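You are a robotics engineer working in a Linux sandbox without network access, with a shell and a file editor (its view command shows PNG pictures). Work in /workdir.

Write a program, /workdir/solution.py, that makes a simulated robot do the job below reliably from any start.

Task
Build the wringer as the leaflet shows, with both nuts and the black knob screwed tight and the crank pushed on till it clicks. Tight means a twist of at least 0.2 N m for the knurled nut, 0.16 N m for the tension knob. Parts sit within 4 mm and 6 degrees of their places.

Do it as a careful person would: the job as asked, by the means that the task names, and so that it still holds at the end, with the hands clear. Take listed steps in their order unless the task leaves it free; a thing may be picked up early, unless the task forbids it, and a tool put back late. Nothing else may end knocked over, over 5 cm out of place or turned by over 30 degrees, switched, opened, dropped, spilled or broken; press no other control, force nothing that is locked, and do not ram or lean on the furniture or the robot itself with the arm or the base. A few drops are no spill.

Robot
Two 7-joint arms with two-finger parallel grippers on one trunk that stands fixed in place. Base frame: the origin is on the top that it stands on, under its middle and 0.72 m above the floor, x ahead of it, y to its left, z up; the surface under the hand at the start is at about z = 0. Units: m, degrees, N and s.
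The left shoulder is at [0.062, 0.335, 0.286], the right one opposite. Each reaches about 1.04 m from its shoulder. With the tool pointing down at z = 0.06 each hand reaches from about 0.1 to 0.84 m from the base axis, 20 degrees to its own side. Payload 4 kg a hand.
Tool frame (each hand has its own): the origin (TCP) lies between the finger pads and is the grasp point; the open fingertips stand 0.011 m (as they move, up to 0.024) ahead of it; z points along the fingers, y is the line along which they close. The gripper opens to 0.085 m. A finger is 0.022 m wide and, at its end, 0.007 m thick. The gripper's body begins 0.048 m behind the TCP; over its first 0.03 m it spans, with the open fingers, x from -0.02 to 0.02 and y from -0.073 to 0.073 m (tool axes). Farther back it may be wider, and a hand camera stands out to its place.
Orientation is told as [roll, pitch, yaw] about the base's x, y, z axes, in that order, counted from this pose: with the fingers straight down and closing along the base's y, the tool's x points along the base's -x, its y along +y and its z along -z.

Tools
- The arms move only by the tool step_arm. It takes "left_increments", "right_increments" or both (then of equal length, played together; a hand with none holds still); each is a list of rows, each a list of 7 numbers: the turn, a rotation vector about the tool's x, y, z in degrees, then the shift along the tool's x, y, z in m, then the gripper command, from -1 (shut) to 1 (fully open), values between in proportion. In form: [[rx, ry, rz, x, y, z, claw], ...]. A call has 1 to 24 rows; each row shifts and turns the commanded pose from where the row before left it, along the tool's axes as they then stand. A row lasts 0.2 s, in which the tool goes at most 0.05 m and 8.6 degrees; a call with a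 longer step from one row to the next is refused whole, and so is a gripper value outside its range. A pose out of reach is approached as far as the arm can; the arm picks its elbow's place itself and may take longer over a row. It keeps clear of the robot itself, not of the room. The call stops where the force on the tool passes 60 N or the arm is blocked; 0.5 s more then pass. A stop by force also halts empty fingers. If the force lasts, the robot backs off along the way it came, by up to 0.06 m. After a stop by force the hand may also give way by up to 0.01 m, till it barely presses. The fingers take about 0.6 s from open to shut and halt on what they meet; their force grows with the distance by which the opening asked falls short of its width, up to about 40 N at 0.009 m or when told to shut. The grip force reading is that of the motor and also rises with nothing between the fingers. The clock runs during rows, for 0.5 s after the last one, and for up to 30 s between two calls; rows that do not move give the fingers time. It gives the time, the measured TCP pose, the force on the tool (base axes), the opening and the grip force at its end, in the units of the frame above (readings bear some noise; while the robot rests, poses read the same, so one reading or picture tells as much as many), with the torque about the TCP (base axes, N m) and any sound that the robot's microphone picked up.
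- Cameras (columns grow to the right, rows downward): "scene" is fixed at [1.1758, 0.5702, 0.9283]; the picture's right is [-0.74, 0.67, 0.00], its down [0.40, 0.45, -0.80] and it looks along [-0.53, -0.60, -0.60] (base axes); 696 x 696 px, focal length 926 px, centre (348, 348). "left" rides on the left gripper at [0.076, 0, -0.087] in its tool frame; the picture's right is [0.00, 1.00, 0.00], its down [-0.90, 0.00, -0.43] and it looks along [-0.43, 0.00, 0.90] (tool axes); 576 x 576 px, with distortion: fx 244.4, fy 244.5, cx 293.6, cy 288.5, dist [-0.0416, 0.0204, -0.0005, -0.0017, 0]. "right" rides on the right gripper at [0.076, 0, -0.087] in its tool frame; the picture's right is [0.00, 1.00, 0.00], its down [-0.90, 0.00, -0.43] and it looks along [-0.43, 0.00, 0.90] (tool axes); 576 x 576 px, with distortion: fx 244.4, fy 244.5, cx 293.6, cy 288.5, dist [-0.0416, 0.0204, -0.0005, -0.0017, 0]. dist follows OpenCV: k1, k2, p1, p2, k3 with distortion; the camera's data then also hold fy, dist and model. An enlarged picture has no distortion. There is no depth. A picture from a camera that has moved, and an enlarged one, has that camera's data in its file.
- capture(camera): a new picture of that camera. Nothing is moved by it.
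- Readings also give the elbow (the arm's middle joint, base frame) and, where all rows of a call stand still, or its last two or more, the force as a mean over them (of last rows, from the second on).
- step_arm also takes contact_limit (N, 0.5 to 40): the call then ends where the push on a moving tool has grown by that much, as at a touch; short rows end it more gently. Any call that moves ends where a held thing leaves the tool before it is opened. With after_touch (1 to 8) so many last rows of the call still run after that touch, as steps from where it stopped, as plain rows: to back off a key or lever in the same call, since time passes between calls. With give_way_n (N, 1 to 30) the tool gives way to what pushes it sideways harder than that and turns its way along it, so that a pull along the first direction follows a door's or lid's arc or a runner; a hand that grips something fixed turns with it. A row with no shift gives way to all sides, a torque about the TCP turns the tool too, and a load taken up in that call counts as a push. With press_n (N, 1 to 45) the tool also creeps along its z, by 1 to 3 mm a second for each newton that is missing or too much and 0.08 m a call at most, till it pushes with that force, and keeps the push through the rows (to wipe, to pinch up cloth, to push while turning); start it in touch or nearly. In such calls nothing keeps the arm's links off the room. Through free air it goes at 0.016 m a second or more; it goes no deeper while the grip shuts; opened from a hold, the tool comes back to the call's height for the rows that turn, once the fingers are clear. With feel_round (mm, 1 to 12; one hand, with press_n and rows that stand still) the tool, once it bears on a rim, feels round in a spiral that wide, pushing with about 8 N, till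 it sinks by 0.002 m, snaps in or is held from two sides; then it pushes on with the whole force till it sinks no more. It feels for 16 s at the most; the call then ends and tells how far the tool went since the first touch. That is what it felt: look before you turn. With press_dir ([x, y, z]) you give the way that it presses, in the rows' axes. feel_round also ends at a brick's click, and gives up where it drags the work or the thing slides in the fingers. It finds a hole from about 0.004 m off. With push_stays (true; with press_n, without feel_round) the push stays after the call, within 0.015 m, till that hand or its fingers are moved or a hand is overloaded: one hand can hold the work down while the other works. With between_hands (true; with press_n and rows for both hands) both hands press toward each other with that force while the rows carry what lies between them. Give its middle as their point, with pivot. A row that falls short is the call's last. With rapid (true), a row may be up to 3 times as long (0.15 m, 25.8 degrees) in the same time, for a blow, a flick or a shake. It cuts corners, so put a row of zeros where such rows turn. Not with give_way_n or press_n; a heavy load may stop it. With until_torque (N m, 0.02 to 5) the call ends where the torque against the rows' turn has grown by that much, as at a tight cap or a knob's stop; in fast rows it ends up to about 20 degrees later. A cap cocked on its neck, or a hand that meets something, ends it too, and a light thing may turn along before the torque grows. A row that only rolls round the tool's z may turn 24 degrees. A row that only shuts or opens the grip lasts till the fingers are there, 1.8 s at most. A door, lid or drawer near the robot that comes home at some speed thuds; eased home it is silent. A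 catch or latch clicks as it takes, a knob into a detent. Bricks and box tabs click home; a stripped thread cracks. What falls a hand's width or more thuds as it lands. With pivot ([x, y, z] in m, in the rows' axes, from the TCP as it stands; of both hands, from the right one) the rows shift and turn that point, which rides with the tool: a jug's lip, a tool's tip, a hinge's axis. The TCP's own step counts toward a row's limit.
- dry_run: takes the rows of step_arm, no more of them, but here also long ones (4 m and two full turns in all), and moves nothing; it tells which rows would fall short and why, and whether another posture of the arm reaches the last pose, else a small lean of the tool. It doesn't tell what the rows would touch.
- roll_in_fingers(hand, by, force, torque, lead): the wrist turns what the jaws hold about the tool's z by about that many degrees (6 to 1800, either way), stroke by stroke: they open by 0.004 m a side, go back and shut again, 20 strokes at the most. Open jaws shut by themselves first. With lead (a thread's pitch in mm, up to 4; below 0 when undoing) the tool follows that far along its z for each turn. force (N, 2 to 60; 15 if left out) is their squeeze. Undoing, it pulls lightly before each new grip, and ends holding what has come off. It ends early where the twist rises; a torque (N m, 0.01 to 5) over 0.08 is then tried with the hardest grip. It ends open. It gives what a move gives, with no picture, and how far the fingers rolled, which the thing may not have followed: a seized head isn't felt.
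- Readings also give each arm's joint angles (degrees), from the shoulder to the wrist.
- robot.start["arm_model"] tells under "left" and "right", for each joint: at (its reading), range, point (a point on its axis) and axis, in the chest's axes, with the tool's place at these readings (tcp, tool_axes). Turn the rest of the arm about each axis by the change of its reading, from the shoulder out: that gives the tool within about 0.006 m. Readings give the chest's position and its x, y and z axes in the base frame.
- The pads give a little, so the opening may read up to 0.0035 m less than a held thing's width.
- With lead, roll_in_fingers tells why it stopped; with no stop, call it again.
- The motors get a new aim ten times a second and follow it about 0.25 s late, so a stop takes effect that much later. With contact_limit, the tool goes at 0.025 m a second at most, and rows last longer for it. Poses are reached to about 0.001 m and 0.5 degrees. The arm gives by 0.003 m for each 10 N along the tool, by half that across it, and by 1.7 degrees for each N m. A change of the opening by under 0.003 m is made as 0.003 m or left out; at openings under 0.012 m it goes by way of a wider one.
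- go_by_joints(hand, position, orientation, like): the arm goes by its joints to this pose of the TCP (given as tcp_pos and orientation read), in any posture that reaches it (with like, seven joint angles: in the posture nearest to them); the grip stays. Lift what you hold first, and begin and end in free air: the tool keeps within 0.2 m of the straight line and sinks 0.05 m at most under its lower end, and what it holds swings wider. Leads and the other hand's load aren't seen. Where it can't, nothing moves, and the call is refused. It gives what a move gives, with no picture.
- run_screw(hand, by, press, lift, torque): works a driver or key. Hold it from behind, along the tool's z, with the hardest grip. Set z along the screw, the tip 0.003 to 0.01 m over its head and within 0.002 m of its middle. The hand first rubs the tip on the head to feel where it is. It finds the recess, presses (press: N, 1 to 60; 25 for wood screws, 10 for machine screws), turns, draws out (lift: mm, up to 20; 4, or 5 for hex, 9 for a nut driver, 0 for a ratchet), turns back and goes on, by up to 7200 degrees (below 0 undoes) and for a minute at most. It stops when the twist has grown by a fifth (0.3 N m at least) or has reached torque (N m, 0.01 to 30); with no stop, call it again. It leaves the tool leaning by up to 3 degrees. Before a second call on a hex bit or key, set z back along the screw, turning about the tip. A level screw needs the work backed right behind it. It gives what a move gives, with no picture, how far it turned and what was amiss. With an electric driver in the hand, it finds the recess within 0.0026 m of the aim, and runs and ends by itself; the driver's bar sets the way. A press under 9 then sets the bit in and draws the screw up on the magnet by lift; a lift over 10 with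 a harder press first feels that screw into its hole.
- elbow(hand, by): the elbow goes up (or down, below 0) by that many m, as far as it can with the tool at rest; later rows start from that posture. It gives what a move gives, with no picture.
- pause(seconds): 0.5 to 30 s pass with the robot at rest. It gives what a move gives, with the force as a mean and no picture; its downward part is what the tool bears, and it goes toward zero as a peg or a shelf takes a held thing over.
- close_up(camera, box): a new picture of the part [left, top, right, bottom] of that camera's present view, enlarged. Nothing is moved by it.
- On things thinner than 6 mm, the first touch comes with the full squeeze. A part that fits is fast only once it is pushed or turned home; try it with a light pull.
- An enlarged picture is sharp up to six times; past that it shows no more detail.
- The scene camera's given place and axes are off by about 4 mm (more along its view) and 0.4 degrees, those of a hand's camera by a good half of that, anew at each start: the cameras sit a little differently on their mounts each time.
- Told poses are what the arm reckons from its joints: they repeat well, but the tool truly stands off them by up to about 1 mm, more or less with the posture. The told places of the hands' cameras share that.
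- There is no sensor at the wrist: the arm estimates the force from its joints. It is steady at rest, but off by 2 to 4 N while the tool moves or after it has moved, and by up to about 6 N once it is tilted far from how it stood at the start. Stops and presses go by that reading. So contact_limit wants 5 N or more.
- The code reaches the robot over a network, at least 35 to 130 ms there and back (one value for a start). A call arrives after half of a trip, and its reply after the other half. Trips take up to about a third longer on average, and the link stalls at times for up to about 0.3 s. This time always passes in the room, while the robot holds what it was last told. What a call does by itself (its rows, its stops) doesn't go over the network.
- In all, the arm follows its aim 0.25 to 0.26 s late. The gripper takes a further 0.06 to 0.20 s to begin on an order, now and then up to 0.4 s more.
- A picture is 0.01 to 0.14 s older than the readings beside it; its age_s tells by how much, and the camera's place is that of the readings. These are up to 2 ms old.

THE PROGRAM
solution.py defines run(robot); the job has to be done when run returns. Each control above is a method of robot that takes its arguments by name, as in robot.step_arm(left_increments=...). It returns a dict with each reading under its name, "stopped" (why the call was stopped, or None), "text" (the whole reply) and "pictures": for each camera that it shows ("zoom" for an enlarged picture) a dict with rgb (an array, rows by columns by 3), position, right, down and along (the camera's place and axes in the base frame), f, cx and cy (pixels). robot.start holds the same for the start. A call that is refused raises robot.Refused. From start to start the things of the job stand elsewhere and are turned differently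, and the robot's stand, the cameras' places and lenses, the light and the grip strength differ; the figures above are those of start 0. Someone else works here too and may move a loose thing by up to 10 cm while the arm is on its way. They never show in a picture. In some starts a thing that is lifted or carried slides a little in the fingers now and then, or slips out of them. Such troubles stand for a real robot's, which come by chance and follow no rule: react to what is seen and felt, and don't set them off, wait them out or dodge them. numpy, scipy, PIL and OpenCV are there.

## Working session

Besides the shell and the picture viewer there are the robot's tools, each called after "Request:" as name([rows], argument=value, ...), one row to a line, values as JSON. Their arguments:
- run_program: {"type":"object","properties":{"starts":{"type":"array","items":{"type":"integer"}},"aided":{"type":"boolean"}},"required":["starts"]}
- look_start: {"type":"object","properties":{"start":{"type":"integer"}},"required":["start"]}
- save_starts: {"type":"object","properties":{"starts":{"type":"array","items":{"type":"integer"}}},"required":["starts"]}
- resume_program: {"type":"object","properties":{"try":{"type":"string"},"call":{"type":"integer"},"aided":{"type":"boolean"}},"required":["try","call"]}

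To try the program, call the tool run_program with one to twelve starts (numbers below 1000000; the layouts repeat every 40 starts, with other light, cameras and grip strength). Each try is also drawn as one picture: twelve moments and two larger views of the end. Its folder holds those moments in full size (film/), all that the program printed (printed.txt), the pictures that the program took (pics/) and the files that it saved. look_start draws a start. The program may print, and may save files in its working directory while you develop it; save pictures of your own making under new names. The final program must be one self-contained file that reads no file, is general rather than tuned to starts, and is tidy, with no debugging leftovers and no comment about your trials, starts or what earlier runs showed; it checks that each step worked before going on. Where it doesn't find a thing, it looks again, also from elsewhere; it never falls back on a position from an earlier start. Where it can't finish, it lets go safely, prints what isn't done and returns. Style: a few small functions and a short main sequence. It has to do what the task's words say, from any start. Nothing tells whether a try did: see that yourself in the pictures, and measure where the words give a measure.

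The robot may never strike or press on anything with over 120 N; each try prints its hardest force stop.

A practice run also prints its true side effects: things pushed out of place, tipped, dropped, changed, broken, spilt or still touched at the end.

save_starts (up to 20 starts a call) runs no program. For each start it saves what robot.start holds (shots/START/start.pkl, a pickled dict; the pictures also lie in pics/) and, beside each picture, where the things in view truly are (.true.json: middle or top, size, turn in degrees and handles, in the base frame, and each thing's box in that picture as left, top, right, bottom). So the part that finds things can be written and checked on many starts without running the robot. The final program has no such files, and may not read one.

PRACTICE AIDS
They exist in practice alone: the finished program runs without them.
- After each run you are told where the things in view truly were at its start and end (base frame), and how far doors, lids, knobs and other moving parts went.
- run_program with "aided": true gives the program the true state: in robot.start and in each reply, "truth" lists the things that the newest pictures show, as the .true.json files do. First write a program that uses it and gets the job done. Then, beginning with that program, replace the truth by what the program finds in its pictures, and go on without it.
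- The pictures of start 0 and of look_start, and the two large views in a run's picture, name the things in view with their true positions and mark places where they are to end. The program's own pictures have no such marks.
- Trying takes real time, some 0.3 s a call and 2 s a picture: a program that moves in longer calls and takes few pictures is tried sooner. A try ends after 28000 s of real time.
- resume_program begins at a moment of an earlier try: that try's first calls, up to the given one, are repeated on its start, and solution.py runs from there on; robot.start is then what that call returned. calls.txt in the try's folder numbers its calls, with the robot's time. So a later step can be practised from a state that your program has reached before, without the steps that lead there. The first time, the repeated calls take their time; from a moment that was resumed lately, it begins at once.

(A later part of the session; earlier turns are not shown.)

```bash
cd /workdir && cat src/55_bench.py src/45_search.py
```

```text
# ---------------------------------------------------------------- what stands where

# The hands stay away from the leaflet behind the frame, and from the wall at the table's end.
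KEEP_OUT = Shape([box((-400, -125), (-640, 60), (0, 330)), box((-400, 400), (-700, -610), (0, 900))], spacing=40)
FRAME_SPOTS = ((420, -305, 0), (420, -50, 0), (420, -560, 0), (420, 200, 0))
SURE, LIKELY = 0.6, 0.45
PLATE_TOP, BRIDGE_TOP = 23.5, 213


class Bench:
    """The kit board, the frame, the loose parts (base frame) and the fitted ones (the frame's own frame)."""

    def __init__(self):
        self.board = self.frame = None
        self.loose, self.fitted, self.last_seen = [], [Part(KINDS["holder"], HOLDER_AT)], {}

    def parts(self, without=None):
        placed = [(part.kind, self.frame @ part.at) for part in self.fitted if part is not without]
        return [(KINDS["frame"], self.frame)] + placed + [(part.kind, part.at) for part in self.loose if part is not without]

    def standing(self, without=None):
        """The shape and pose of all that stands above the kit board."""
        return [(shape, self.board) for shape in (CRADLE, RACKS)] + [(kind.shape, at) for kind, at in self.parts(without)]

    def bodies(self, without=None):
        return [(BOARD, np.eye(4))] if self.board is None else [(BOARD, self.board)] + self.standing(without)

    def obstacles(self, without=None):
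        return self.bodies(without) + ([] if self.board is None else [(KEEP_OUT, self.board)])

    def is_bridged(self):
        return any(part.kind.name == "bridge" for part in self.fitted)

    def is_kept_out(self, point):
        return KEEP_OUT.distance(apply(inverse(self.board), point[None]))[0] <= 0

    def missing(self):
        needed, known = {step.kind: len(step.seats) for step in LEAFLET}, [part.kind for part in self.loose + self.fitted]
        return [kind for kind in KINDS.values() for _ in range(needed.get(kind, 0) - known.count(kind))]

    def forget(self, part):
        self.loose.remove(part)
        self.last_seen[part.kind] = apply(part.at, part.kind.shape.middle)

    def search(self, kind, views, middle, reach, without=None):
        explained = [(other.shape, at) for other, at in self.parts(without) if other.colour == kind.colour]
        floors = (BRIDGE_TOP,) if middle[2] >= BRIDGE_TOP else (*FLOORS, PLATE_TOP) if kind in self.last_seen else FLOORS
        return find(kind, views, middle, reach, self.board, self.standing(without), explained, floors)


def two_views(hand, bench, spot, height, reach, asides=(-70, 70)):
    views, tools = [], [hand.viewpoint(spot, height, aside, bench.obstacles()) for aside in asides]
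    for tool in sorted(tools, key=lambda tool: np.linalg.norm((tool - hand.pose)[:3, 3])):
        hand.travel(tool, bench.bodies())
        views.append(hand.look(spot + box((-reach, reach), (-reach, reach), (0, 40))))
    return views


def find_frame(hand, bench):
    """Look over the bench till the frame is found; returns the views that show it."""
    calibrated = False
    for height, spot in itertools.product((480, 410), np.array(FRAME_SPOTS, float)):
        hand.swing_to(hand.viewpoint(spot, height, -70, []))
        calibrated = calibrated or hand.calibrate()
        views = two_views(hand, bench, spot, height, 330)
        found = find(KINDS["frame"], views, spot, 260, None, [], [])
        if calibrated and found and found.share > LIKELY + 0.07:
            bench.frame = bench.board = level(found.at)
            return views
    raise Mishap("the frame is nowhere to be seen")


def note_parts(bench, kinds, views, spot, reach, least):
    for kind in kinds:
        found = bench.search(kind, views, spot, reach)
        if found and found.share > (SURE if bench.is_kept_out(apply(found.at, kind.shape.middle)) else least):
            bench.loose.append(Part(kind, found.at))


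def take_stock(hand, bench):
    """Find the frame, then each part, first at the end of the kit board where its kind is laid out."""
    views = {MIDDLE: find_frame(hand, bench)}
    for zone in (MIDDLE, RIGHT_END, LEFT_END):
        spot = apply(bench.board, zone)
        views[zone] = views.get(zone) or two_views(hand, bench, spot, 410, 200)
        note_parts(bench, [kind for kind in bench.missing() if kind.zone == zone], views[zone], spot, 260, LIKELY)
    for zone in views:
        note_parts(bench, [kind for kind in bench.missing() if kind.zone != zone], views[zone], apply(bench.board, zone), 260, SURE)


def look_for(hand, bench, kind):
    """Search for a part, first where it was last, then all over the bench from ever other places."""
    zones = [apply(bench.board, zone) for zone in dict.fromkeys((kind.zone, MIDDLE, LEFT_END, RIGHT_END))]
    spots = [(zone, 410, 240) for zone in zones]
    spots += [(zone + (x, y, 0), 290, 170) for zone in zones for x in (90, -90) for y in (100, -100)]
    if kind in bench.last_seen:
        fallen = [(bench.last_seen[kind] * (1, 1, 0), 410, 200)]
        if bench.is_bridged():
            fallen.append((bench.frame[:3, 3] * (1, 1, 0) + BRIDGE_TOP * Z, 490, 140))
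        spots = sorted(fallen, key=lambda spot: np.linalg.norm(spot[0] - bench.last_seen[kind])) + spots
    for asides, (spot, height, reach) in itertools.product(((-70, 70), (-130, 10), (-10, 130)), spots):
        with one_try():
            views = two_views(hand, bench, spot, height, reach, asides)
            note_parts(bench, [kind] * bench.missing().count(kind), views, spot, reach + 20, LIKELY)
        if kind not in bench.missing():
            return
    raise DeadEnd(f"no {kind.name} is to be seen")

# ---------------------------------------------------------------- finding parts

LOOSELY = (7, 7, 7, 14, 14, 14)
FLOORS = (0, 9)  # the heights of the table and of the kit board


def lowest(shape, at):
    return apply(at, shape.corners)[:, 2].min()


def laid(kind, rest, floor):
    """Where a part's anchor lies from its origin, and how high the origin is, when it rests on a floor."""
    return apply(rest, kind.shape.pieces[0].mean(0)), floor - lowest(kind.shape, rest)


def colour_patches(kind, views, tints, middle, reach, floor):
    """Groups of spots over the bench, the clearest first, where a part's colour stands out."""
    step = np.clip(kind.shape.radius / 22, 2.2, 6)
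    line = np.arange(-reach, reach, step)
    anchor, height = laid(kind, kind.rests[0][0], floor)
    grid = np.stack(np.meshgrid(middle[0] + line, middle[1] + line, anchor[2] + height), -1)[:, :, 0]
    share = np.mean([view.sample(tint, grid) for view, tint in zip(views, tints)], axis=0)
    near, far = (cv2.GaussianBlur(share, (0, 0), kind.girth / step * k) for k in (0.2, 0.9))
    count, labels = cv2.connectedComponents(np.uint8(near - far > 0.1))
    patches = [p for p in (labels == i for i in range(1, count)) if p.sum() * step ** 2 > 0.2 * kind.girth * kind.shape.radius]
    patches.sort(key=lambda p: -(near - far)[p].max())
    return [grid[p][::1 + p.sum() // 500] for p in patches[:6]]


def outline_scores(kind, view, layers, at, moves):
    """How well a part's edges part its colour from the surroundings, for each of the shifts from a pose."""
    points, normals, outline = view.edges(kind.shape, at, most=100)
    if len(points) < 8:
        return np.zeros(len(moves))
    across = np.clip(kind.shape.radius / 35, 1.4, 4) * normals @ view.camera[:3, :2].T
    shifts = np.tile(np.float32(moves), len(points))
    inner, outer = (view.sample(layers, (shifts + np.float32(points + s * across).ravel()).reshape(len(moves), -1, 3))
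                    for s in (-1, 1))
    contrast = np.minimum(cv2.transform(cv2.absdiff(inner, outer), np.array([(1, 1, 1, 0)]) / 15), 1)
    return (contrast * (0.5 + inner[..., 3]) - 0.4 * outline * outer[..., 3]).mean(1) - 0.4


def rough_poses(kind, views, tints, spots, floors):
    """The likeliest poses over these spots, a few for each way that the part may rest."""
    sight = unit(np.mean([view.eye for view in views], axis=0) - spots.mean(0))
    poses, layers = [], [np.dstack([view.lab, tint]) for view, tint in zip(views, tints)]
    for group in kind.rests:
        ranked = []
        for rest, floor in itertools.product(group, floors):
            anchor, height = laid(kind, rest, floor)
            places = spots + sight * (anchor[2] + height - spots[0, 2]) / sight[2] - anchor
            at = pose(places.mean(0)) @ rest
            score = sum(outline_scores(kind, *seen, at, places - at[:3, 3]) for seen in zip(views, layers))
            ranked.append((score.max(), pose(places[score.argmax()]) @ rest))
        poses += sorted(ranked, key=lambda r: -r[0])[:max(2, 6 // len(kind.rests))]
    best = max(score for score, _ in poses)
    return [at for score, at in poses if score > max(0.45 * best, 0.05)]


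@dataclass
class Fit:
    at: np.ndarray
    share: float
    amount: float

    @property
    def merit(self):
        return (self.share - 0.35) * np.sqrt(self.amount)

    @property
    def evidence(self):
        return self.share * self.amount


def fit(shape, start, views, others, spread=LOOSELY, axes=np.eye(3)):
    at = refine(shape, start, views, spread, min(np.clip(shape.radius / 18, 3, 7), 1.5 * max(spread[:3])), others, axes)
    return Fit(at, *support(shape, at, views, others))


def best(fits):
    return max(fits, key=lambda f: f.merit, default=None)


def shaken(shape, found, views, others, spread=LOOSELY, axes=None):
    """A doubtful fit tried anew from poses round it, for as long as that helps."""
    while found.share < 0.7:
        pivot = pose(apply(found.at, shape.middle), found.at[:3, :3] if axes is None else axes)
        squares = np.square(apply(inverse(pivot) @ found.at, shape.corners)).max(0)
        strides = np.minimum(spread, np.r_[9, 9, 9, 1200 / np.sqrt(squares.sum() - squares)])
        starts = [pivot @ twist(s * step) @ inverse(pivot) @ found.at
                  for step in np.diag(strides) for s in SIDES if step.sum() > 1.6]
        other = best(fit(shape, start, views, others, spread, pivot[:3, :3]) for start in starts)
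        if other.merit < found.merit + 0.1:
            break
        found = other
    return found


def turned_round(shape, found, views, others):
    """The best of a fit and those with the part turned end for end or, if it is small, upside down."""
    turnings = [(0 * X, Z), (shape.middle, Z)]
    if shape.radius < 50:
        turnings += itertools.product((shape.middle, shape.pieces[0].mean(0)), (X, Y))
    starts = [found.at @ pose(centre) @ turn(axis, 180) @ pose(-centre) for centre, axis in turnings]
    fits = [found] + [fit(shape, start, views, others) for start in starts]
    return max(fits, key=lambda f: f.merit - 0.1 * min(5, *np.abs(lowest(shape, f.at) - np.array(FLOORS))))


def settled(kind, found, views, others):
    """The fit with the part lying square on one of its sides, if the views bear that out as well."""
    at = kind.squarest(found.at)
    upward = np.abs(at[2, :3]).argmax()
    pivot = pose(apply(at, kind.shape.middle))
    square = pivot @ swing(at[:3, upward] * np.sign(at[2, upward]), Z) @ inverse(pivot) @ at
    square = fit(kind.shape, square, views, others, (7, 7, 7, 0.02, 0.02, 14))
    return square if square.share > found.share - 0.03 and square.merit > 0.85 * found.merit else found


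def polished(kind, found, views, others):
    return settled(kind, turned_round(kind.shape, shaken(kind.shape, found, views, others), views, others), views, others)


def coloured_share(shape, at, views, tints, others):
    """How much of the inside of a shape's outline has the right colour."""
    samples = []
    for view, tint in zip(views, tints):
        points, normals, outline = view.edges(shape, at, others, 200)
        if outline.any():
            inside = points - np.clip(shape.radius / 25, 1.5, 4) * normals @ view.camera[:3, :2].T
            samples += [view.sample(tint, inside[None, outline]).mean()]
    return np.mean(samples or [0])


def find(kind, views, middle, reach, board, others, explained, floors=FLOORS):
    """The best fit for a part of this kind within reach of a spot, or None."""
    tints, fits = [view.tint(kind.colour, board, explained) for view in views], []

    def plausible(found):
        height = lowest(kind.shape, found.at) - floors[0]
        return -8 < height < 34 and coloured_share(kind.shape, found.at, views, tints, others) > 0.15

    levels = (floors[0] + 11,) if kind.shape.radius > 90 else floors
    for spots in colour_patches(kind, views, tints, middle, reach, levels[:2][-1]):
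        fits += filter(plausible, [fit(kind.shape, at, views, others) for at in rough_poses(kind, views, tints, spots, levels)])
        if fits and best(fits).share > 0.7:
            break
    if not fits:
        return None
    found = polished(kind, best(fits), views, others)
    return found if plausible(found) and found.merit > 0.9 else None
```

```bash
cd /workdir && cat src/60_plan.py src/35_leaflet.py src/25_kinds.py
```

```text
# ---------------------------------------------------------------- choosing a grip

STAND_OFF, HOVER, RELEASE = 70, 22, 8
MOST_LEAN, RELAY, TOO_DEAR = 58, 10, 40


@dataclass
class Plan:
    """Grip the part, taken as its twin, with the fingers so wide, and bring it to the goal (in the frame's own frame)."""

    cost: float
    part: Part = None
    grip: Grip = None
    twin: np.ndarray = None
    opening: float = 0.0
    goal: np.ndarray = None
    seats: bool = False

    @property
    def tool(self):
        return self.part.at @ self.twin @ self.grip.at


def crowding(stations, bodies):
    """The cost of passing close to things at these (pose, opening) stations."""
    least = 20
    for tool, opening in stations:
        least = min(least, clearance(tool, opening, bodies))
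        if least < -2:
            return np.inf
    return (max(0, 4 - least) / 2) ** 2


def lean(tool):
    return np.degrees(np.arccos(np.clip(-tool[..., 2, 2], -1, 1)))


def strain(tools, hand):
    """The cost for the arm of the first pose, provided that it reaches them all."""
    postures = [hand.joints_for(tool) for tool in tools]
    if any(joints is None for joints in postures):
        return np.inf
    bend, roll = postures[0][3], abs(postures[0][6]) / 130
    return 0.1 + (lean(tools[0]) / 20) ** 2 + roll ** 4 + 0.1 * roll + (max(0, bend - 130) / 7) ** 2


def cheapest(options, rest_of_cost):
    """The (cost, item) that costs least, from (least possible cost, item) options; the rest is worked out only as needed."""
    chosen = (np.inf, None)
    for least, item in sorted(options, key=lambda option: option[0]):
        if least >= min(chosen[0], TOO_DEAR):
            break
        cost = least + rest_of_cost(item)
        chosen = (cost, item) if cost < chosen[0] else chosen
    return chosen


def way_to_take(kind, at, grip, bodies, hand):
    """The cost of closing a grip on a part that lies at a pose, and the twin and opening to do it with."""
    def cost_of(option):
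        tool, opening = at @ option[0] @ grip.at, option[1]
        coming = [(tool @ shift(z=-back), opening) for back in (0, 15, 40, STAND_OFF)]
        lifting = [(shift(z=rise) @ tool, grip.width) for rise in (0, 30, 90)]
        return crowding(coming, bodies + [(kind.shape, at)]) + crowding(lifting, bodies)

    options = []
    for twin in kind.twins:
        tool = at @ twin @ grip.at
        if lean(tool) < MOST_LEAN:
            cost = strain([tool, tool @ shift(z=-STAND_OFF), shift(z=60) @ tool], hand)
            options += [(cost + extra, (twin, min(grip.width + room, FULLY_OPEN))) for room, extra in ((17, 0), (9, 0.7))]
    return cheapest(options, cost_of)


def way_to_leave(goals, grip, way, entry, most_lean, bodies, hand):
    """The cost of bringing a gripped part in along its way to the best of the goals, and which of them that is."""
    def cost_of(index):
        tool = goals[index] @ grip.at
        coming = [(pose(-way * rise) @ tool, grip.width) for rise in np.arange(0, entry + HOVER, 20)]
        return crowding([(tool @ shift(z=-back), grip.width + RELEASE) for back in (0, 15, 40)] + coming, bodies)

    tools = [goal @ grip.at for goal in goals]
    return cheapest([(strain([tool, pose(-way * (entry + HOVER)) @ tool], hand), index)
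                     for index, tool in enumerate(tools) if lean(tool) < most_lean], cost_of)


def free_spot(bench, part, hand):
    """A spot on the kit board with room round it, in easy reach."""
    spots = apply(bench.board, [(x, y, 9) for x in range(-30, 210, 15) for y in range(-385, 390, 15)])
    taken = np.vstack([apply(at, shape.skin[::3])[:, :2] for shape, at in bench.standing(part)])
    room = cKDTree(taken).query(spots[:, :2])[0]
    from_frame = np.linalg.norm(spots - bench.frame[:3, 3], axis=1)
    span = np.linalg.norm((spots - SHOULDER * (1, hand.side, 1))[:, :2], axis=1)
    merit = np.minimum(room, part.kind.shape.radius + 45) + np.minimum(from_frame, 270) / 2 - np.abs(span - 520) / 12
    return spots[np.where(room > min(part.kind.shape.radius + 12, room.max() - 1), merit, -np.inf).argmax()]


def lying_places(bench, part, ups, hand):
    """The poses, all round, in which a part can lie at a free spot with one of these directions upward."""
    shape, spot = part.kind.shape, free_spot(bench, part, hand)
    places = [pose(spot - apply(rest, shape.middle) * (1, 1, 0) - Z * lowest(shape, rest)) @ rest
              for rest in sum(resting(*ups, step=30), [])]
    return [at for at in places if all(min(gap(shape, at, *other), gap(*other, shape, at)) > 3 for other in bench.standing(part))]


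def bite(basis, points, aside, depth):
    """The grip that takes so much of a solid's points between the pads, or None if they wouldn't bear squarely on it."""
    points = points[np.abs(points[:, 0] - aside) < 11]
    if not len(points):
        return None
    tip = points[:, 2].min() + depth
    points = points[points[:, 2] < tip]
    low, high = points[:, 1].min(), points[:, 1].max()
    faces = np.array([points[np.abs(points[:, 1] - side) < 1].mean(0) for side in (low, high)])
    (x, y, z), width = faces.mean(0), high - low
    if not 6 < width < 70 or np.ptp(faces[:, ::2], axis=0).max() > 3 or abs(x - aside) > 7 or z > tip - 2.5:
        return None
    return Grip(basis @ shift(aside, y, tip - fingertip(width)), width, 15 / (tip - z) + np.hypot(x, z) / 20 + abs(x - aside) / 4)


def makeshift_grips(bench, part, hand):
    """The easiest grips on any two opposite faces of a part as it lies, good enough to lift it out of a tight corner."""
    shape, at, grips = part.kind.shape, part.kind.squarest(part.at), []
    lattice = np.stack(np.meshgrid(*np.linspace(shape.corners.min(0), shape.corners.max(0), 45).T), -1).reshape(-1, 3)
    solid = lattice[shape.distance(lattice) < 0.4]
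    for across in (X, Y, Z):
        for centred in pinches(solid.mean(0), across, 0, fingertip(0), range(-180, 180, 15)):
            if lean(at @ centred.at) < MOST_LEAN:
                points = apply(inverse(centred.at), solid)
                grips += [bite(centred.at, points, aside, depth) for aside in range(-60, 61, 6) for depth in (7, 11, 16, 26)]
    kind, bodies = replace(part.kind, twins=[np.eye(4)]), bench.obstacles(part)
    return sorted(filter(None, grips), key=lambda grip: grip.cost + way_to_take(kind, at, grip, bodies, hand)[0])[:40]


def cheapest_path(costs, weigh):
    """The nodes on the way from the first node to the last; costs holds hopes, which weigh(a, b) corrects as needed."""
    weighed = set()
    while True:
        totals, before = dijkstra(costs, indices=0, return_predecessors=True)
        path = [len(costs) - 1]
        while path[0] > 0:
            path.insert(0, before[path[0]])
        if path[0] < 0:
            return np.inf, []
        fresh = [edge for edge in zip(path, path[1:]) if edge not in weighed]
        if not fresh:
            return totals[-1], path
        weighed.add(fresh[0])
        costs[fresh[0]] = weigh(*fresh[0])


def plan_step(bench, step, seat, part, hand, makeshifts=()):
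    """The first move of the easiest series that brings a part to its seat, if need be by laying it down in between;
    the makeshift grips serve only to take it from where it lies and lay it down."""
    kind, bodies, grips = part.kind, bench.obstacles(part), [*step.grips, *makeshifts]
    up_now = (kind.squarest(part.at) if makeshifts else part.at)[2, :3]
    ups = [*kind.ups] + [up_now] * all(angle(up, up_now) > 10 for up in kind.ups)
    places = [part.at] + lying_places(bench, part, ups, hand) + [bench.board @ at for at in step.rack]
    nodes, choices = [*places, *grips, None], {}
    ends = {index: ([at], -Z, 0, MOST_LEAN, RELAY) for index, at in enumerate(places) if index}
    seats = [bench.frame @ seat @ leeway for leeway in step.leeway]
    ends[len(nodes) - 1] = (seats, bench.frame[:3, :3] @ step.way, step.entry, step.lean, 0)

    def hope(poses, most_lean):
        leans = lean(np.array(poses)[:, None] @ np.array([grip.at for grip in grips])).min(0)
        return np.where(leans < most_lean, (leans / 20) ** 2 + 0.5, np.inf)

    def weigh(a, b):
        if a < len(places):
            cost, choices[a, b] = way_to_take(kind, nodes[a], nodes[b], bodies, hand)
            return cost + nodes[b].cost
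        goals, way, entry, most_lean, extra = ends[b]
        cost, choices[a, b] = way_to_leave(goals, nodes[a], way, entry, most_lean, bodies, hand)
        return cost + extra

    costs = np.full((len(nodes), len(nodes)), np.inf)
    held, makeshift = slice(len(places), -1), slice(len(places) + len(step.grips), -1)
    for index, at in enumerate(places):
        costs[index, held] = hope(at @ np.array(kind.twins), MOST_LEAN) + [grip.cost for grip in grips]
    for index, (goals, _, _, most_lean, extra) in ends.items():
        costs[held, index] = hope(goals, most_lean) + extra
    costs[1:, makeshift] = costs[makeshift, -1] = np.inf
    cost, path = cheapest_path(costs, weigh)
    if not path:
        return Plan(cost)
    goal = ends[path[2]][0][choices[path[1], path[2]]]
    return Plan(cost, part, nodes[path[1]], *choices[0, path[1]], inverse(bench.frame) @ goal, len(path) == 3)

# ---------------------------------------------------------------- the leaflet's steps, and the grips that serve them

NEAR_UPRIGHT = range(-30, 31, 10)


@dataclass(eq=False)
class Grip:
    at: np.ndarray
    width: float
    cost: float


def pinches(centre, across, width, depth, tilts, cost=0.0, lead=0.0, aside=0.0):
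    """Grips across a direction with the fingertips so deep past a centre; lead moves them toward the camera's side."""
    ahead = -X if across[2] else -Z
    return [Grip(pose(centre, np.c_[np.cross(s * across, ahead), s * across, ahead]) @ shift(lead) @ turn(Y, s * tilt)
                 @ shift(aside, 0, depth - fingertip(width)), width, cost) for tilt in tilts for s in SIDES]


def all_round(centre, across, width, depth, cost=0.0):
    """Grips from every side; the diagonal ones, which can turn a part over, also set off so as to clear the table."""
    diagonal = [pinches(centre, across, width, depth, (-135, -45, 45, 135), cost + 1.5, aside=aside) for aside in (-7, 7)]
    return sum(diagonal, pinches(centre, across, width, depth, [*range(-180, 180, 15), -5, 5], cost))


def along(height, width, depth, lead=0):
    """Grips across a long part: best deep and near its middle, else shallow or as far off as its weight allows."""
    levers = {0: 1, -25: 2, 25: 2, -42: 6, 42: 6, lead: 0}
    return [grip for lever, off in levers.items() for less, shallow in ((0, 0), (3.5, 1))
            for grip in pinches((0, 0, height), X, width, depth - less, NEAR_UPRIGHT, off + shallow, lever)]


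def side_on(grips, centre):
    """Grips, dearer where the hand's camera would look down the part's axis and so not see how it leans."""
    return [replace(grip, cost=grip.cost + 8 * (angle(apply(grip.at, (76, 0, -87)) - centre, Z) < 30)) for grip in grips]


def slanted(grips, degrees, corner):
    """Grips rolled about one long edge of a plate, so that they pinch it from corner to corner."""
    return [Grip(shift(*corner) @ turn(Y, degrees) @ shift(*-np.array(corner)) @ grip.at, grip.width, grip.cost) for grip in grips]


@dataclass(eq=False)
class Step:
    """A part's seats in the frame, how long its way in is, the poses (leeway) in which it may be let go there,
    the fitted part that it goes onto (name, tip and play), the pitch of its thread, how far off its seat it may be seen,
    and the poses on the kit board's rack, if it has to be taken from there."""

    kind: Kind
    seats: list
    entry: float
    grips: list
    leeway: list = field(default_factory=lambda: [np.eye(4)])
    lean: float = 32
    way: np.ndarray = field(default_factory=lambda: -Z)
    onto: tuple = None
    pitch: float = 0.0
    slack: float = 3.8
    rack: list = ()


def pair(x, z):
    return [shift(x, -125, z), shift(-x, 125, z)]


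ROLLED = [turn(Y, tilt) for tilt in (0, -8, 8, 15)]
LEAFLET = [
    Step(KINDS["drip pan"], [shift(z=25)], 5, along(14, 58, 7), [np.eye(4), shift(z=3.5) @ turn(Y, 7), shift(z=6.5) @ turn(Y, 13)]),
    Step(KINDS["fork"], pair(0, 79), 120, all_round((0, 0, 55), Y, 22, 3.5) + all_round((0, 0, 45), X, 42, 5, 1), lean=20),
    Step(KINDS["drive roller"], [shift(z=94)], 111, along(0, 42, 10), ROLLED),
    Step(KINDS["pressure roller"], [shift(z=136)], 69, along(0, 42, 10), ROLLED),
    Step(KINDS["block"], pair(0, 141.3), 58, all_round((0, 0, 16), Y, 22, 5) + all_round((0, 0, 11), X, 42, 4, 1), lean=20),
    Step(KINDS["buffer"], pair(0, 163), 36, pinches((0, 0, 8), Y, 22, 4, NEAR_UPRIGHT) + all_round((0, 0, 8), Y, 22, 2, 1)
         + pinches((0, 0, 8), Z, 16, 1, (0,), 2), lean=20, onto=("block", (0, 0, 45), (0.6, 1, 0.3, 2, 2, 1))),
    Step(KINDS["bar"], [shift(z=179)], 20, along(4, 26, 6, 20)),
    Step(KINDS["bridge"], [shift(z=199)], 26, along(7, 60, 7, 20)),
    Step(KINDS["nut"], pair(23, 219), 6, pinches((0, 0, 10), Y, 27, 4, NEAR_UPRIGHT) + all_round((0, 0, 10), Y, 27, 2.5, 0.7)
         + pinches((0, 0, 7.5), Z, 15, 1, (0,), 2), turns(Z, 24), lean=50, pitch=1),
    Step(KINDS["knob"], [shift(z=196.5)], 17, side_on(all_round((0, 0, 38), X, 35, 5) + all_round((0, 0, 38), Y, 38, 5, 1), 38 * Z)
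         + [grip for across in (X, Y) for grip in pinches((0, 0, 11), across, 8, 5, (-105, -90, -75, 75, 90, 105), 4)],
         turns(Z, 24), lean=50, pitch=1.25),
    Step(KINDS["feed board"], [shift(62, 0, 101)], 9,
         slanted(pinches((0.35, 0, 8), X, 46.7, 5, (-15, 0, 15), 0, 18), 10, (-23, 0, 8)) + along(4, 46, 6),
         [shift(z=6) @ turn(Y, 16)], rack=[shift(85, -293, 17) @ turn(Z, s * 90) for s in SIDES]),
    Step(KINDS["crank"], [shift(0, 142, 94)], 17,
         pinches((0, 13, 0), X, 21, 10, range(-45, -14, 5)) + all_round((0, 54, -58.8), Z, 21, 3, 1),
         lean=50, way=-Y, onto=("drive roller", (0, 159, 0), (0.6, 1.2, 0.3, 0.1, 0.1, 0.3)), slack=15),
]
HOLDER_AT = shift(153, 325, 9)
STOW = replace(next(step for step in LEAFLET if step.kind.name == "knob"), seats=[HOLDER_AT @ shift(z=4)], entry=24,
               onto=("holder", (0, 0, 28), (2, 2, 0.5, 0.1, 0.1, 0.1)), slack=8)

# Colours are spans of log(red / green), log(blue / green) and log brightness, all against the kit board's.
BLUE = ((-1.5, -0.2), (0.18, 1.2), (-1.6, 1))
RED = ((0.33, 2), (-0.6, 0.05), (-1.3, 0.6))
YELLOW = ((-0.12, 0.45), (-2.5, -0.42), (-2.2, 0.5))
WOOD = ((0.02, 0.2), (-0.33, -0.08), (-0.5, 0.4))
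WHITE = ((-0.25, 0.06), (-0.07, 0.3), (0.08, 1))
GREY = ((-0.22, 0.03), (0.045, 0.4), (-0.8, 1))
BLACK = ((-0.25, 0.18), (-0.17, 0.4), (-5, -0.7))


def resting(*ups, step=12, period=360):
    """The ways to lie with each of these directions of a part upward."""
    return [[turn(Z, yaw) @ swing(up, Z) for yaw in np.arange(0, period, step)] for up in ups]


def tumbled(*tilts):
    """The ways for a round part to lie with its axis so far from upright."""
    return [[turn(Z, yaw) @ turn(Y, tilt) for yaw in np.arange(0, 360, 18 / max(np.sin(np.radians(tilt)), 0.05))] for tilt in tilts]


def turns(axis, count):
    return [turn(axis, 360 * i / count) for i in range(count)]


def either_way_up(twins, height):
    return twins + [shift(z=height) @ turn(Y, 180) @ twin for twin in twins]


@dataclass(eq=False)
class Kind:
    """How a part looks and lies; its twins are the poses in which it is the same, its ups the ways to set it down,
    and squeeze is how far under its width the fingers are told to close."""

    name: str
    shape: Shape
    colour: tuple
    girth: float
    zone: tuple
    rests: list
    twins: list
    ups: tuple = (Z,)
    squeeze: float = np.inf

    def squarest(self, at):
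        """Of the poses in which the part lies the same, the one that has an axis nearest to upright."""
        return max((at @ twin for twin in self.twins), key=lambda other: np.abs(other[2, :3]).max())


@dataclass(eq=False)
class Part:
    kind: Kind
    at: np.ndarray
    width: float = 0.0
    taken_from: np.ndarray = None


MIDDLE, LEFT_END, RIGHT_END = (90, 0, 0), (100, 340, 0), (85, -330, 0)
KINDS = {kind.name: kind for kind in (
    Kind("frame", FRAME, BLUE, 120, MIDDLE, resting(Z, step=4), turns(Z, 1)),
    Kind("holder", HOLDER, WOOD, 22, LEFT_END, [], turns(Z, 1)),
    Kind("pressure roller", ROLLER, RED, 42, MIDDLE, resting(Z, step=3, period=180),
         [a @ b for a in turns(Z, 2) for b in turns(Y, 36)]),
    Kind("drive roller", DRIVE, WHITE, 42, MIDDLE, resting(Z, step=3), turns(Y, 36)),
    Kind("bridge", BRIDGE, BLUE, 60, RIGHT_END, resting(Z, step=3, period=180), turns(Z, 2)),
    Kind("bar", BAR, GREY, 26, RIGHT_END, resting(Z, step=2.5, period=180), either_way_up(turns(Z, 2), 8)),
    Kind("feed board", FEED, WOOD, 46, RIGHT_END, resting(Z, step=2.5, period=180), either_way_up(turns(Z, 2), 8)),
    Kind("drip pan", PAN, GREY, 58, LEFT_END, resting(Z, step=4, period=180), turns(Z, 2)),
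    Kind("crank", CRANK, BLUE, 20, LEFT_END, resting(Z, X, -X, (0, 3, 1), (0, -1, -1), step=10), turns(Z, 1), ((0, 3, 1),)),
    Kind("fork", FORK, YELLOW, 30, LEFT_END, resting(Z, -Z, period=180) + resting(Y, X), turns(Z, 2), (Z, Y)),
    Kind("knob", KNOB, BLACK, 30, LEFT_END, resting(Z, -Z, period=60) + tumbled(67, 90, 110, 133), turns(Z, 6), (X,)),
    Kind("block", BLOCK, GREY, 26, LEFT_END, resting(Z, period=180) + resting(Y, X, (0, 8, -7), (4, 0, -3)), turns(Z, 2), (Z, Y)),
    Kind("buffer", BUFFER, BLACK, 20, LEFT_END, tumbled(0, 25, 50, 90), either_way_up(turns(Z, 36), 16), (Z, X), 5),
    Kind("nut", NUT, YELLOW, 24, LEFT_END, tumbled(0, 22, 45, 68, 90, 140, 180), turns(Z, 36), (Z, X)),
)}
```

View /workdir/runs/034_start48027/film.png

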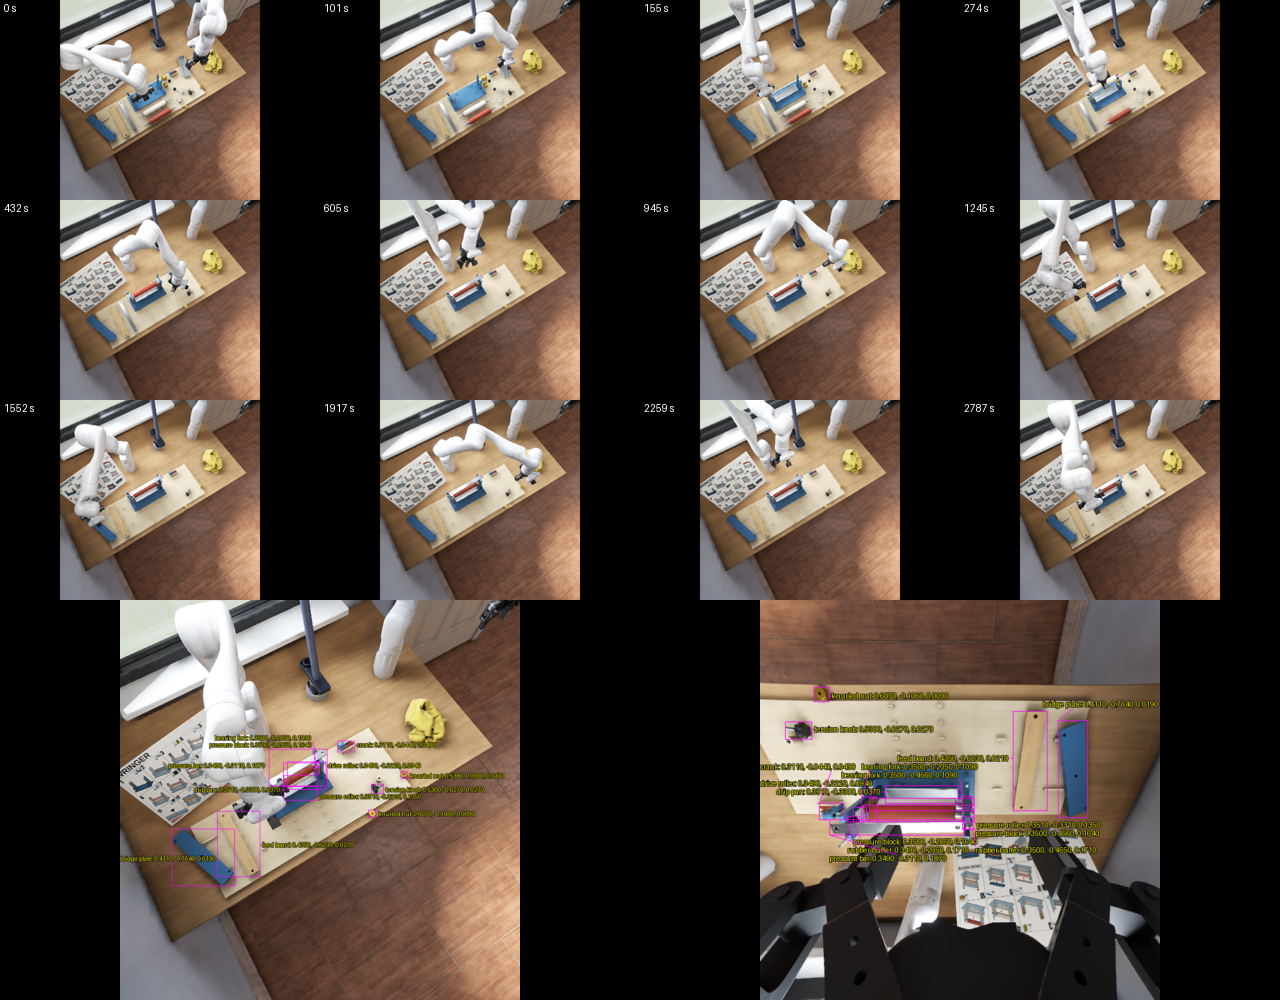

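```bash
cd /workdir && awk '{print}' runs/034_start48027/calls.txt | cut -c1-150 | awk 'NR>=330 && NR<=470'
```

```text
330 600.0 s close_up
331 600.1 s close_up
332 600.1 s close_up
333 600.2 s close_up
334 604.9 s step_arm
335 604.9 s close_up
336 605.0 s close_up
337 605.1 s close_up
338 605.2 s close_up
339 608.2 s step_arm
340 608.2 s close_up
341 608.3 s close_up
342 608.4 s close_up
343 608.5 s close_up
344 616.7 s step_arm
345 616.8 s close_up
346 616.9 s close_up
347 616.9 s close_up
348 617.0 s close_up
349 619.6 s step_arm
350 619.6 s close_up
351 619.7 s close_up
352 619.8 s close_up
353 619.9 s close_up
354 627.6 s step_arm
355 627.6 s close_up
356 627.8 s close_up
357 627.8 s close_up
358 627.9 s close_up
359 630.3 s step_arm
360 630.4 s close_up
361 630.5 s close_up
362 630.6 s close_up
363 630.7 s close_up
364 640.0 s step_arm
365 640.1 s close_up
366 640.2 s close_up
367 640.3 s close_up
368 640.4 s close_up
369 643.0 s step_arm
370 643.0 s close_up
371 643.1 s close_up
372 643.2 s close_up
373 643.3 s close_up
374 653.5 s step_arm
375 653.5 s close_up
376 653.6 s close_up
377 653.7 s close_up
378 653.8 s close_up
379 656.2 s step_arm
380 656.2 s close_up
381 656.3 s close_up
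382 656.4 s close_up
383 656.5 s close_up
384 661.9 s step_arm
385 662.0 s close_up
386 662.1 s close_up
387 662.2 s close_up
388 662.3 s close_up
389 667.0 s step_arm
390 667.1 s close_up
391 667.2 s close_up
392 667.3 s close_up
393 667.4 s close_up
394 671.0 s step_arm
395 671.1 s close_up
396 671.2 s close_up
397 671.3 s close_up
398 671.4 s close_up
399 674.0 s step_arm
400 674.0 s close_up
401 674.1 s close_up
402 674.2 s close_up
403 674.3 s close_up
404 679.0 s step_arm
405 679.0 s close_up
406 679.1 s close_up
407 679.2 s close_up
408 679.3 s close_up
409 682.1 s step_arm
410 682.2 s close_up
411 682.3 s close_up
412 682.4 s close_up
413 682.5 s close_up
414 692.0 s step_arm
415 692.1 s close_up
416 692.2 s close_up
417 692.3 s close_up
418 692.4 s close_up
419 695.1 s step_arm
420 695.2 s close_up
421 704.0 s step_arm
422 704.1 s close_up
423 704.2 s close_up
424 704.3 s close_up
425 704.3 s close_up
426 707.7 s step_arm
427 707.8 s close_up
428 707.9 s close_up
429 708.0 s close_up
430 708.0 s close_up
431 713.7 s step_arm
432 715.7 s step_arm
433 715.7 s close_up
434 715.8 s close_up
435 715.9 s close_up
436 716.0 s close_up
437 719.2 s step_arm
438 719.3 s close_up
439 719.4 s close_up
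440 719.5 s close_up
441 719.6 s close_up
442 725.6 s step_arm
443 725.7 s close_up
444 725.8 s close_up
445 725.9 s close_up
446 726.0 s close_up
447 729.2 s step_arm
448 729.3 s close_up
449 729.4 s close_up
450 729.4 s close_up
451 729.5 s close_up
452 739.2 s step_arm
453 741.0 s step_arm
454 741.1 s close_up
455 741.2 s close_up
456 741.3 s close_up
457 741.4 s close_up
458 744.0 s step_arm
459 744.1 s close_up
460 744.2 s close_up
461 744.3 s close_up
462 744.4 s close_up
463 754.6 s step_arm
464 755.6 s step_arm
465 755.6 s close_up
466 755.7 s close_up
467 755.8 s close_up
468 755.9 s close_up
469 758.5 s step_arm
470 758.5 s close_up
```

```bash
cd /workdir && cat src/20_parts.py; ls runs/034_start48027/pics | sed -n 1,20p; cat dev/lib.py; cat dev/trace.py
```

```text
# ---------------------------------------------------------------- the kit (each shape stands as it does in the wringer)

SIDES = (1, -1)
ALONG_Y = turn(X, -90)


def frame_shape():
    pieces = [box((-60, 85.5), (-148.5, 148.5), (11, 23.5), 1.2)]
    for s in SIDES:
        y = (s * 119, s * 131)
        pieces += [box((-31, 31), y, (23.5, 78)), box((15, 31), y, (78, 199), 2), box((-31, -15), y, (78, 199), 2),
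                   box((31, 78), y, (88.5, 100.5)), box((57, 69), y, (23.5, 88.5)),
                   rod([(199, 3), (224, 3), (225, 2)], shift(-s * 23, s * 125), 12),
                   rod([(100.5, 3.9), (114, 3.9), (115, 2.9)], shift(62, s * 125), 12),
                   box((-12, 12), (s * 101, s * 106), (23.5, 28), 1)]
        pieces += [box((t * 31, t * 35.5), (s * 58, s * 82), (23.5, 28), 1) for t in SIDES]
    return Shape(pieces, bevel=0.4, spacing=3)


def pan_shape():
    walls = [box((s * 26.1, s * 28.7), (-99.85, 99.85), (2, 24)) for s in SIDES]
    walls += [box((-26.1, 26.1), (s * 97.35, s * 99.85), (2, 24)) for s in SIDES]
    return Shape([box((-28.7, 28.7), (-99.85, 99.85), (0, 2))] + walls, bevel=0.3, spacing=4)


def lips(height):
    return [box((s * 14.6, s * 21), (t * 6.6, t * 11), (0, height)) for s in SIDES for t in SIDES]


def roller_shape(*extra):
    return Shape([rod([(-97.3, 20), (-96.3, 21), (96.3, 21), (97.3, 20)], ALONG_Y),
                  rod([(-112.8, 7), (-110.8, 9), (110.8, 9), (112.8, 7)], ALONG_Y, 16),
                  rod([(-141, 6), (141, 6)], ALONG_Y, 16), *extra], spacing=4)


def plate_shape(half_width, half_length, height, holes, bevel):
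    mouths = [(shift(x, y, height), radius) for x, y, radius in holes]
    return Shape([box((-half_width, half_width), (-half_length, half_length), (0, height))], mouths, bevel, spacing=4)


def knob_shape():
    lobes = np.array([(s * x * k, t * y * k, z) for s in SIDES for t in SIDES for x, y in ((0, 19.2), (2.9, 18.2), (7.6, 13.5))
                      for z, k in ((30, 0.65), (33.8, 1), (43.1, 1), (46, 0.81))])
    return Shape([apply(turn(Z, a), lobes) for a in (0, 60, 120)]
                 + [rod([(24, 8), (30, 8)]), rod([(0, 3.15), (0.8, 3.95), (24, 3.95)], sides=16)], spacing=1.5, smooth=True)


def crank_shape():
    outline = ((6.6, 10), (9, 8.8), (10.2, 6), (10.2, -61.1), (9, -63.9), (6.6, -65.1))
    arm = np.array([(s * x, y, z) for s in SIDES for y in (19, 25.6) for x, z in outline])
    return Shape([rod([(0, 10.5), (19, 10.5)], ALONG_Y), arm,
                  rod([(25.6, 10.4), (77.5, 10.4), (81.5, 8)], shift(z=-58.8) @ ALONG_Y)], [(turn(X, 90), 5.15)])


FRAME = frame_shape()
BOARD = Shape([box((-74, 245), (-429, 431), (0, 9))], bevel=0.4, spacing=6)
HOLDER = Shape([rod([(0, 11), (28, 11)])], [(shift(z=28), 4.9)])
CRADLE = Shape([box((s * 11 - 39.7, s * 17 - 39.7), (257, 323), (9, 40.5)) for s in SIDES], bevel=0.4)
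RACKS = Shape([box((x - 3.5, x + 3.5), (y - half, y + half), (9, 17))
               for x in (15, 155) for y, half in ((-215, 13), (-293, 23), (-385, 28))])
PAN = pan_shape()
FORK = Shape([box((-14.6, 14.6), (-11, 11), (0, 8.5))] + lips(60)
             + [box((s * 6.5, s * 14.6), (-11, 11), (8.5, 60), 1.9) for s in SIDES], bevel=0.4)
DRIVE = roller_shape(rod([(141, 4.8), (158.3, 4.8), (159, 4.1)], ALONG_Y, 16))
ROLLER = roller_shape()
BLOCK = Shape([box((-14.6, 14.6), (-11, 11), (0, 21.8)), rod([(21.8, 4), (43.8, 4), (45, 2.8)], sides=16)] + lips(21.8),
              bevel=0.3, spacing=1.5)
BUFFER = Shape([rod([(0, 10.9), (16, 10.9)])], [(shift(z=16), 4.3), (turn(X, 180), 4.3)], spacing=1.5)
BAR = plate_shape(12.85, 136.6, 8, [(0, s * 125, 4.85) for s in SIDES], 0.45)
BRIDGE = plate_shape(30, 140, 14, [(-s * 23, s * 125, 3.3) for s in SIDES] + [(0, 0, 4.2)], 1)
NUT = Shape([rod([(5, 13.5), (15, 13.5)]), rod([(0, 7.7), (5, 7.7)])], [(shift(z=15), 3.3), (turn(X, 180), 3.3)], spacing=1.5)
KNOB = knob_shape()
FEED = plate_shape(23, 136, 8, [(0, s * 125, 4.3) for s in SIDES], 0.3)
CRANK = crank_shape()
BRIDGED_FRAME = Shape(FRAME.pieces + [BRIDGE.corners + 199 * Z], [(shift(z=213), 4.2)], bevel=0.7, spacing=3)
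000_left.json
000_left.png
000_right.json
000_right.png
000_scene.json
000_scene.png
007_zoom.json
007_zoom.png
008_zoom.json
008_zoom.png
009_zoom.json
009_zoom.png
010_zoom.json
010_zoom.png
012_zoom.json
012_zoom.png
013_zoom.json
013_zoom.png
014_zoom.json
014_zoom.png
import glob,pickle,os,time,sys,re
for f in sorted(glob.glob('/workdir/src/*.py')):exec(compile(open(f).read(),f,'exec'))
np.set_printoptions(precision=1,suppress=True,linewidth=200)
cv2.setNumThreads(1)
_d=open('/workdir/dev/data.py').read();exec(_d[_d.index('def draw'):])
_d=open('/workdir/dev/trace.py').read();exec(_d[_d.index('NAMES='):_d.index("traced('find'")]);exec(_d[_d.index('def brief'):_d.index('def state')])
class T:truth=[]
def bench_of(s):
    b=Bench();b.board,b.frame=s['board'],s['frame'];b.last_seen={KINDS[k]:v for k,v in s.get('last_seen',{}).items()}
    b.loose=[Part(KINDS[n],a) for n,a in s['loose']];b.fitted+=[Part(KINDS[n],a) for n,a in s['fitted'] if n!='holder'];return b
def looks(run):
    out={};d=f'/workdir/runs/{run}';files=sorted(glob.glob(d+'/pics/*_zoom.png'),key=lambda p:int(os.path.basename(p).split('_')[0]));i=0
    with open(d+'/looks.pkl','rb') as f:
        while True:
            try:r=pickle.load(f)
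            except EOFError:break
            r['files']=files[i:i+len(r['tiles'])];i+=len(r['tiles']);out[r['n']]=r
    return out
def view_of(r):
    return View([t|{'rgb':cv2.imread(f)[...,::-1].copy()} for t,f in zip(r['tiles'],r['files'])],r['mount'],r['correction'],r['opening'])
RIGHT=Hand.__new__(Hand);RIGHT.side=-1;RIGHT.barred=[]
def obstacles(b,w):return b.obstacles(w)

# ================================================================ DEV TRACE (not part of the final program)
import pickle,time,os,sys
cv2.setNumThreads(1)
np.set_printoptions(precision=1,suppress=True,linewidth=200)
class T: calls=0;looks=0;bench=None;hands=None;truth={};t0=time.time();tag=''
def P(*a):
    with open('log.txt','a') as f:print(*a,file=f)
def brief(t):return f"{t[:3,3]} {Rotation.from_matrix(t[:3,:3]).as_euler('xyz',degrees=True)}"
def state(b):return dict(board=b.board,frame=b.frame,last_seen={k.name:v for k,v in b.last_seen.items()},loose=[(p.kind.name,p.at) for p in b.loose],fitted=[(p.kind.name,p.at) for p in b.fitted])
class Spy:
    def __init__(s,robot):s.r=robot;s.start=robot.start;s.Refused=robot.Refused;s.tiles=[]
    def __getattr__(s,name):
        def f(**k):
            r=getattr(s.r,name)(**k);T.calls+=1
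            if 'truth' in r:
                tr=r['truth'];T.truth=tr['things'] if isinstance(tr,dict) else tr
            if name=='close_up':
                s.tiles.append({a:b for a,b in r['pictures']['zoom'].items() if a!='rgb'}|{'call':T.calls});return r
            h=k.get('hand') or ('left' if 'left_increments' in k else 'right')
            o={a:(len(b) if a.endswith('increments') else b) for a,b in k.items() if a not in('hand','position','orientation','like','press_dir')}
            extra=[l for l in r['text'].split('\n') if not l.startswith(('left_','right_','chest','time','left joints','right joints','truth','stopped','heard')) and l.strip()]
            P(f"   [{T.calls}] {r['time']:.1f} {name[:5]} {h[0]} {list(o.values()) if len(o)==1 else o} p{np.array(r[h+'_tcp_pos'])*1000} o{r[h+'_orientation']} F{r[h+'_force']} w{r[h+'_grip_width']*1000:.1f} j{np.array(r[h+'_joint angles']).round().astype(int)}",('STOP '+r['stopped'][:90]) if r['stopped'] else '',('HEARD '+str(r['heard'])) if r.get('heard') else '',' | '.join(extra)[:260])
            return r
        return f
_look=Hand.look
def look(self,points):
    self.robot.tiles=[];v=_look(self,points);T.looks+=1
    rec=dict(n=T.looks,tag=T.tag,tiles=self.robot.tiles,mount=self.mount,correction=self.correction,opening=round(self.opening),truth=T.truth,state=state(T.bench),load=self.load and (self.load.kind.name,self.load.at))
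    with open('looks.pkl','ab') as f:pickle.dump(rec,f)
    P(f'   look #{T.looks} {T.tag} f={v.f:.0f} calls {rec["tiles"][0]["call"]}..');return v
Hand.look=look
def traced(name,show=lambda r,*a:''):
    g=globals()[name]
    def f(*a,**k):
        old=T.tag;T.tag=name;t=time.process_time()
        try:r=g(*a,**k)
        except Mishap as m:P(f'  {name} MISHAP: {m}');raise
        finally:T.tag=old
        P(f'  {name} ({time.process_time()-t:.1f}s)',show(r,*a));return r
    globals()[name]=f
NAMES={'fork':'bearing fork','block':'pressure block','buffer':'rubber buffer','bar':'pressure bar','bridge':'bridge plate','nut':'knurled nut','knob':'tension knob'}
def versus(kind,at,truth=None):
    c=apply(at,kind.shape.middle);tr=[x for x in (truth or T.truth) if x['name']==NAMES.get(kind.name,kind.name)]
    if not tr:return ''
    x=min(tr,key=lambda x:np.linalg.norm(np.array(x['centre'])*1000-c))
    return f"err{c-np.array(x['centre'])*1000} tilt {angle(at[:3,2],Z):.1f}/{x['tilt']}"
def showfit(kind,f):return f'{kind.name} none' if not f else f'{kind.name} {f.share:.2f}/{f.amount:.0f} {brief(f.at)} {versus(kind,f.at)}'
traced('find',lambda r,k,*a:showfit(k,r))
_bench=Bench.__init__
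def bench_init(self):_bench(self);T.bench=self
Bench.__init__=bench_init
```

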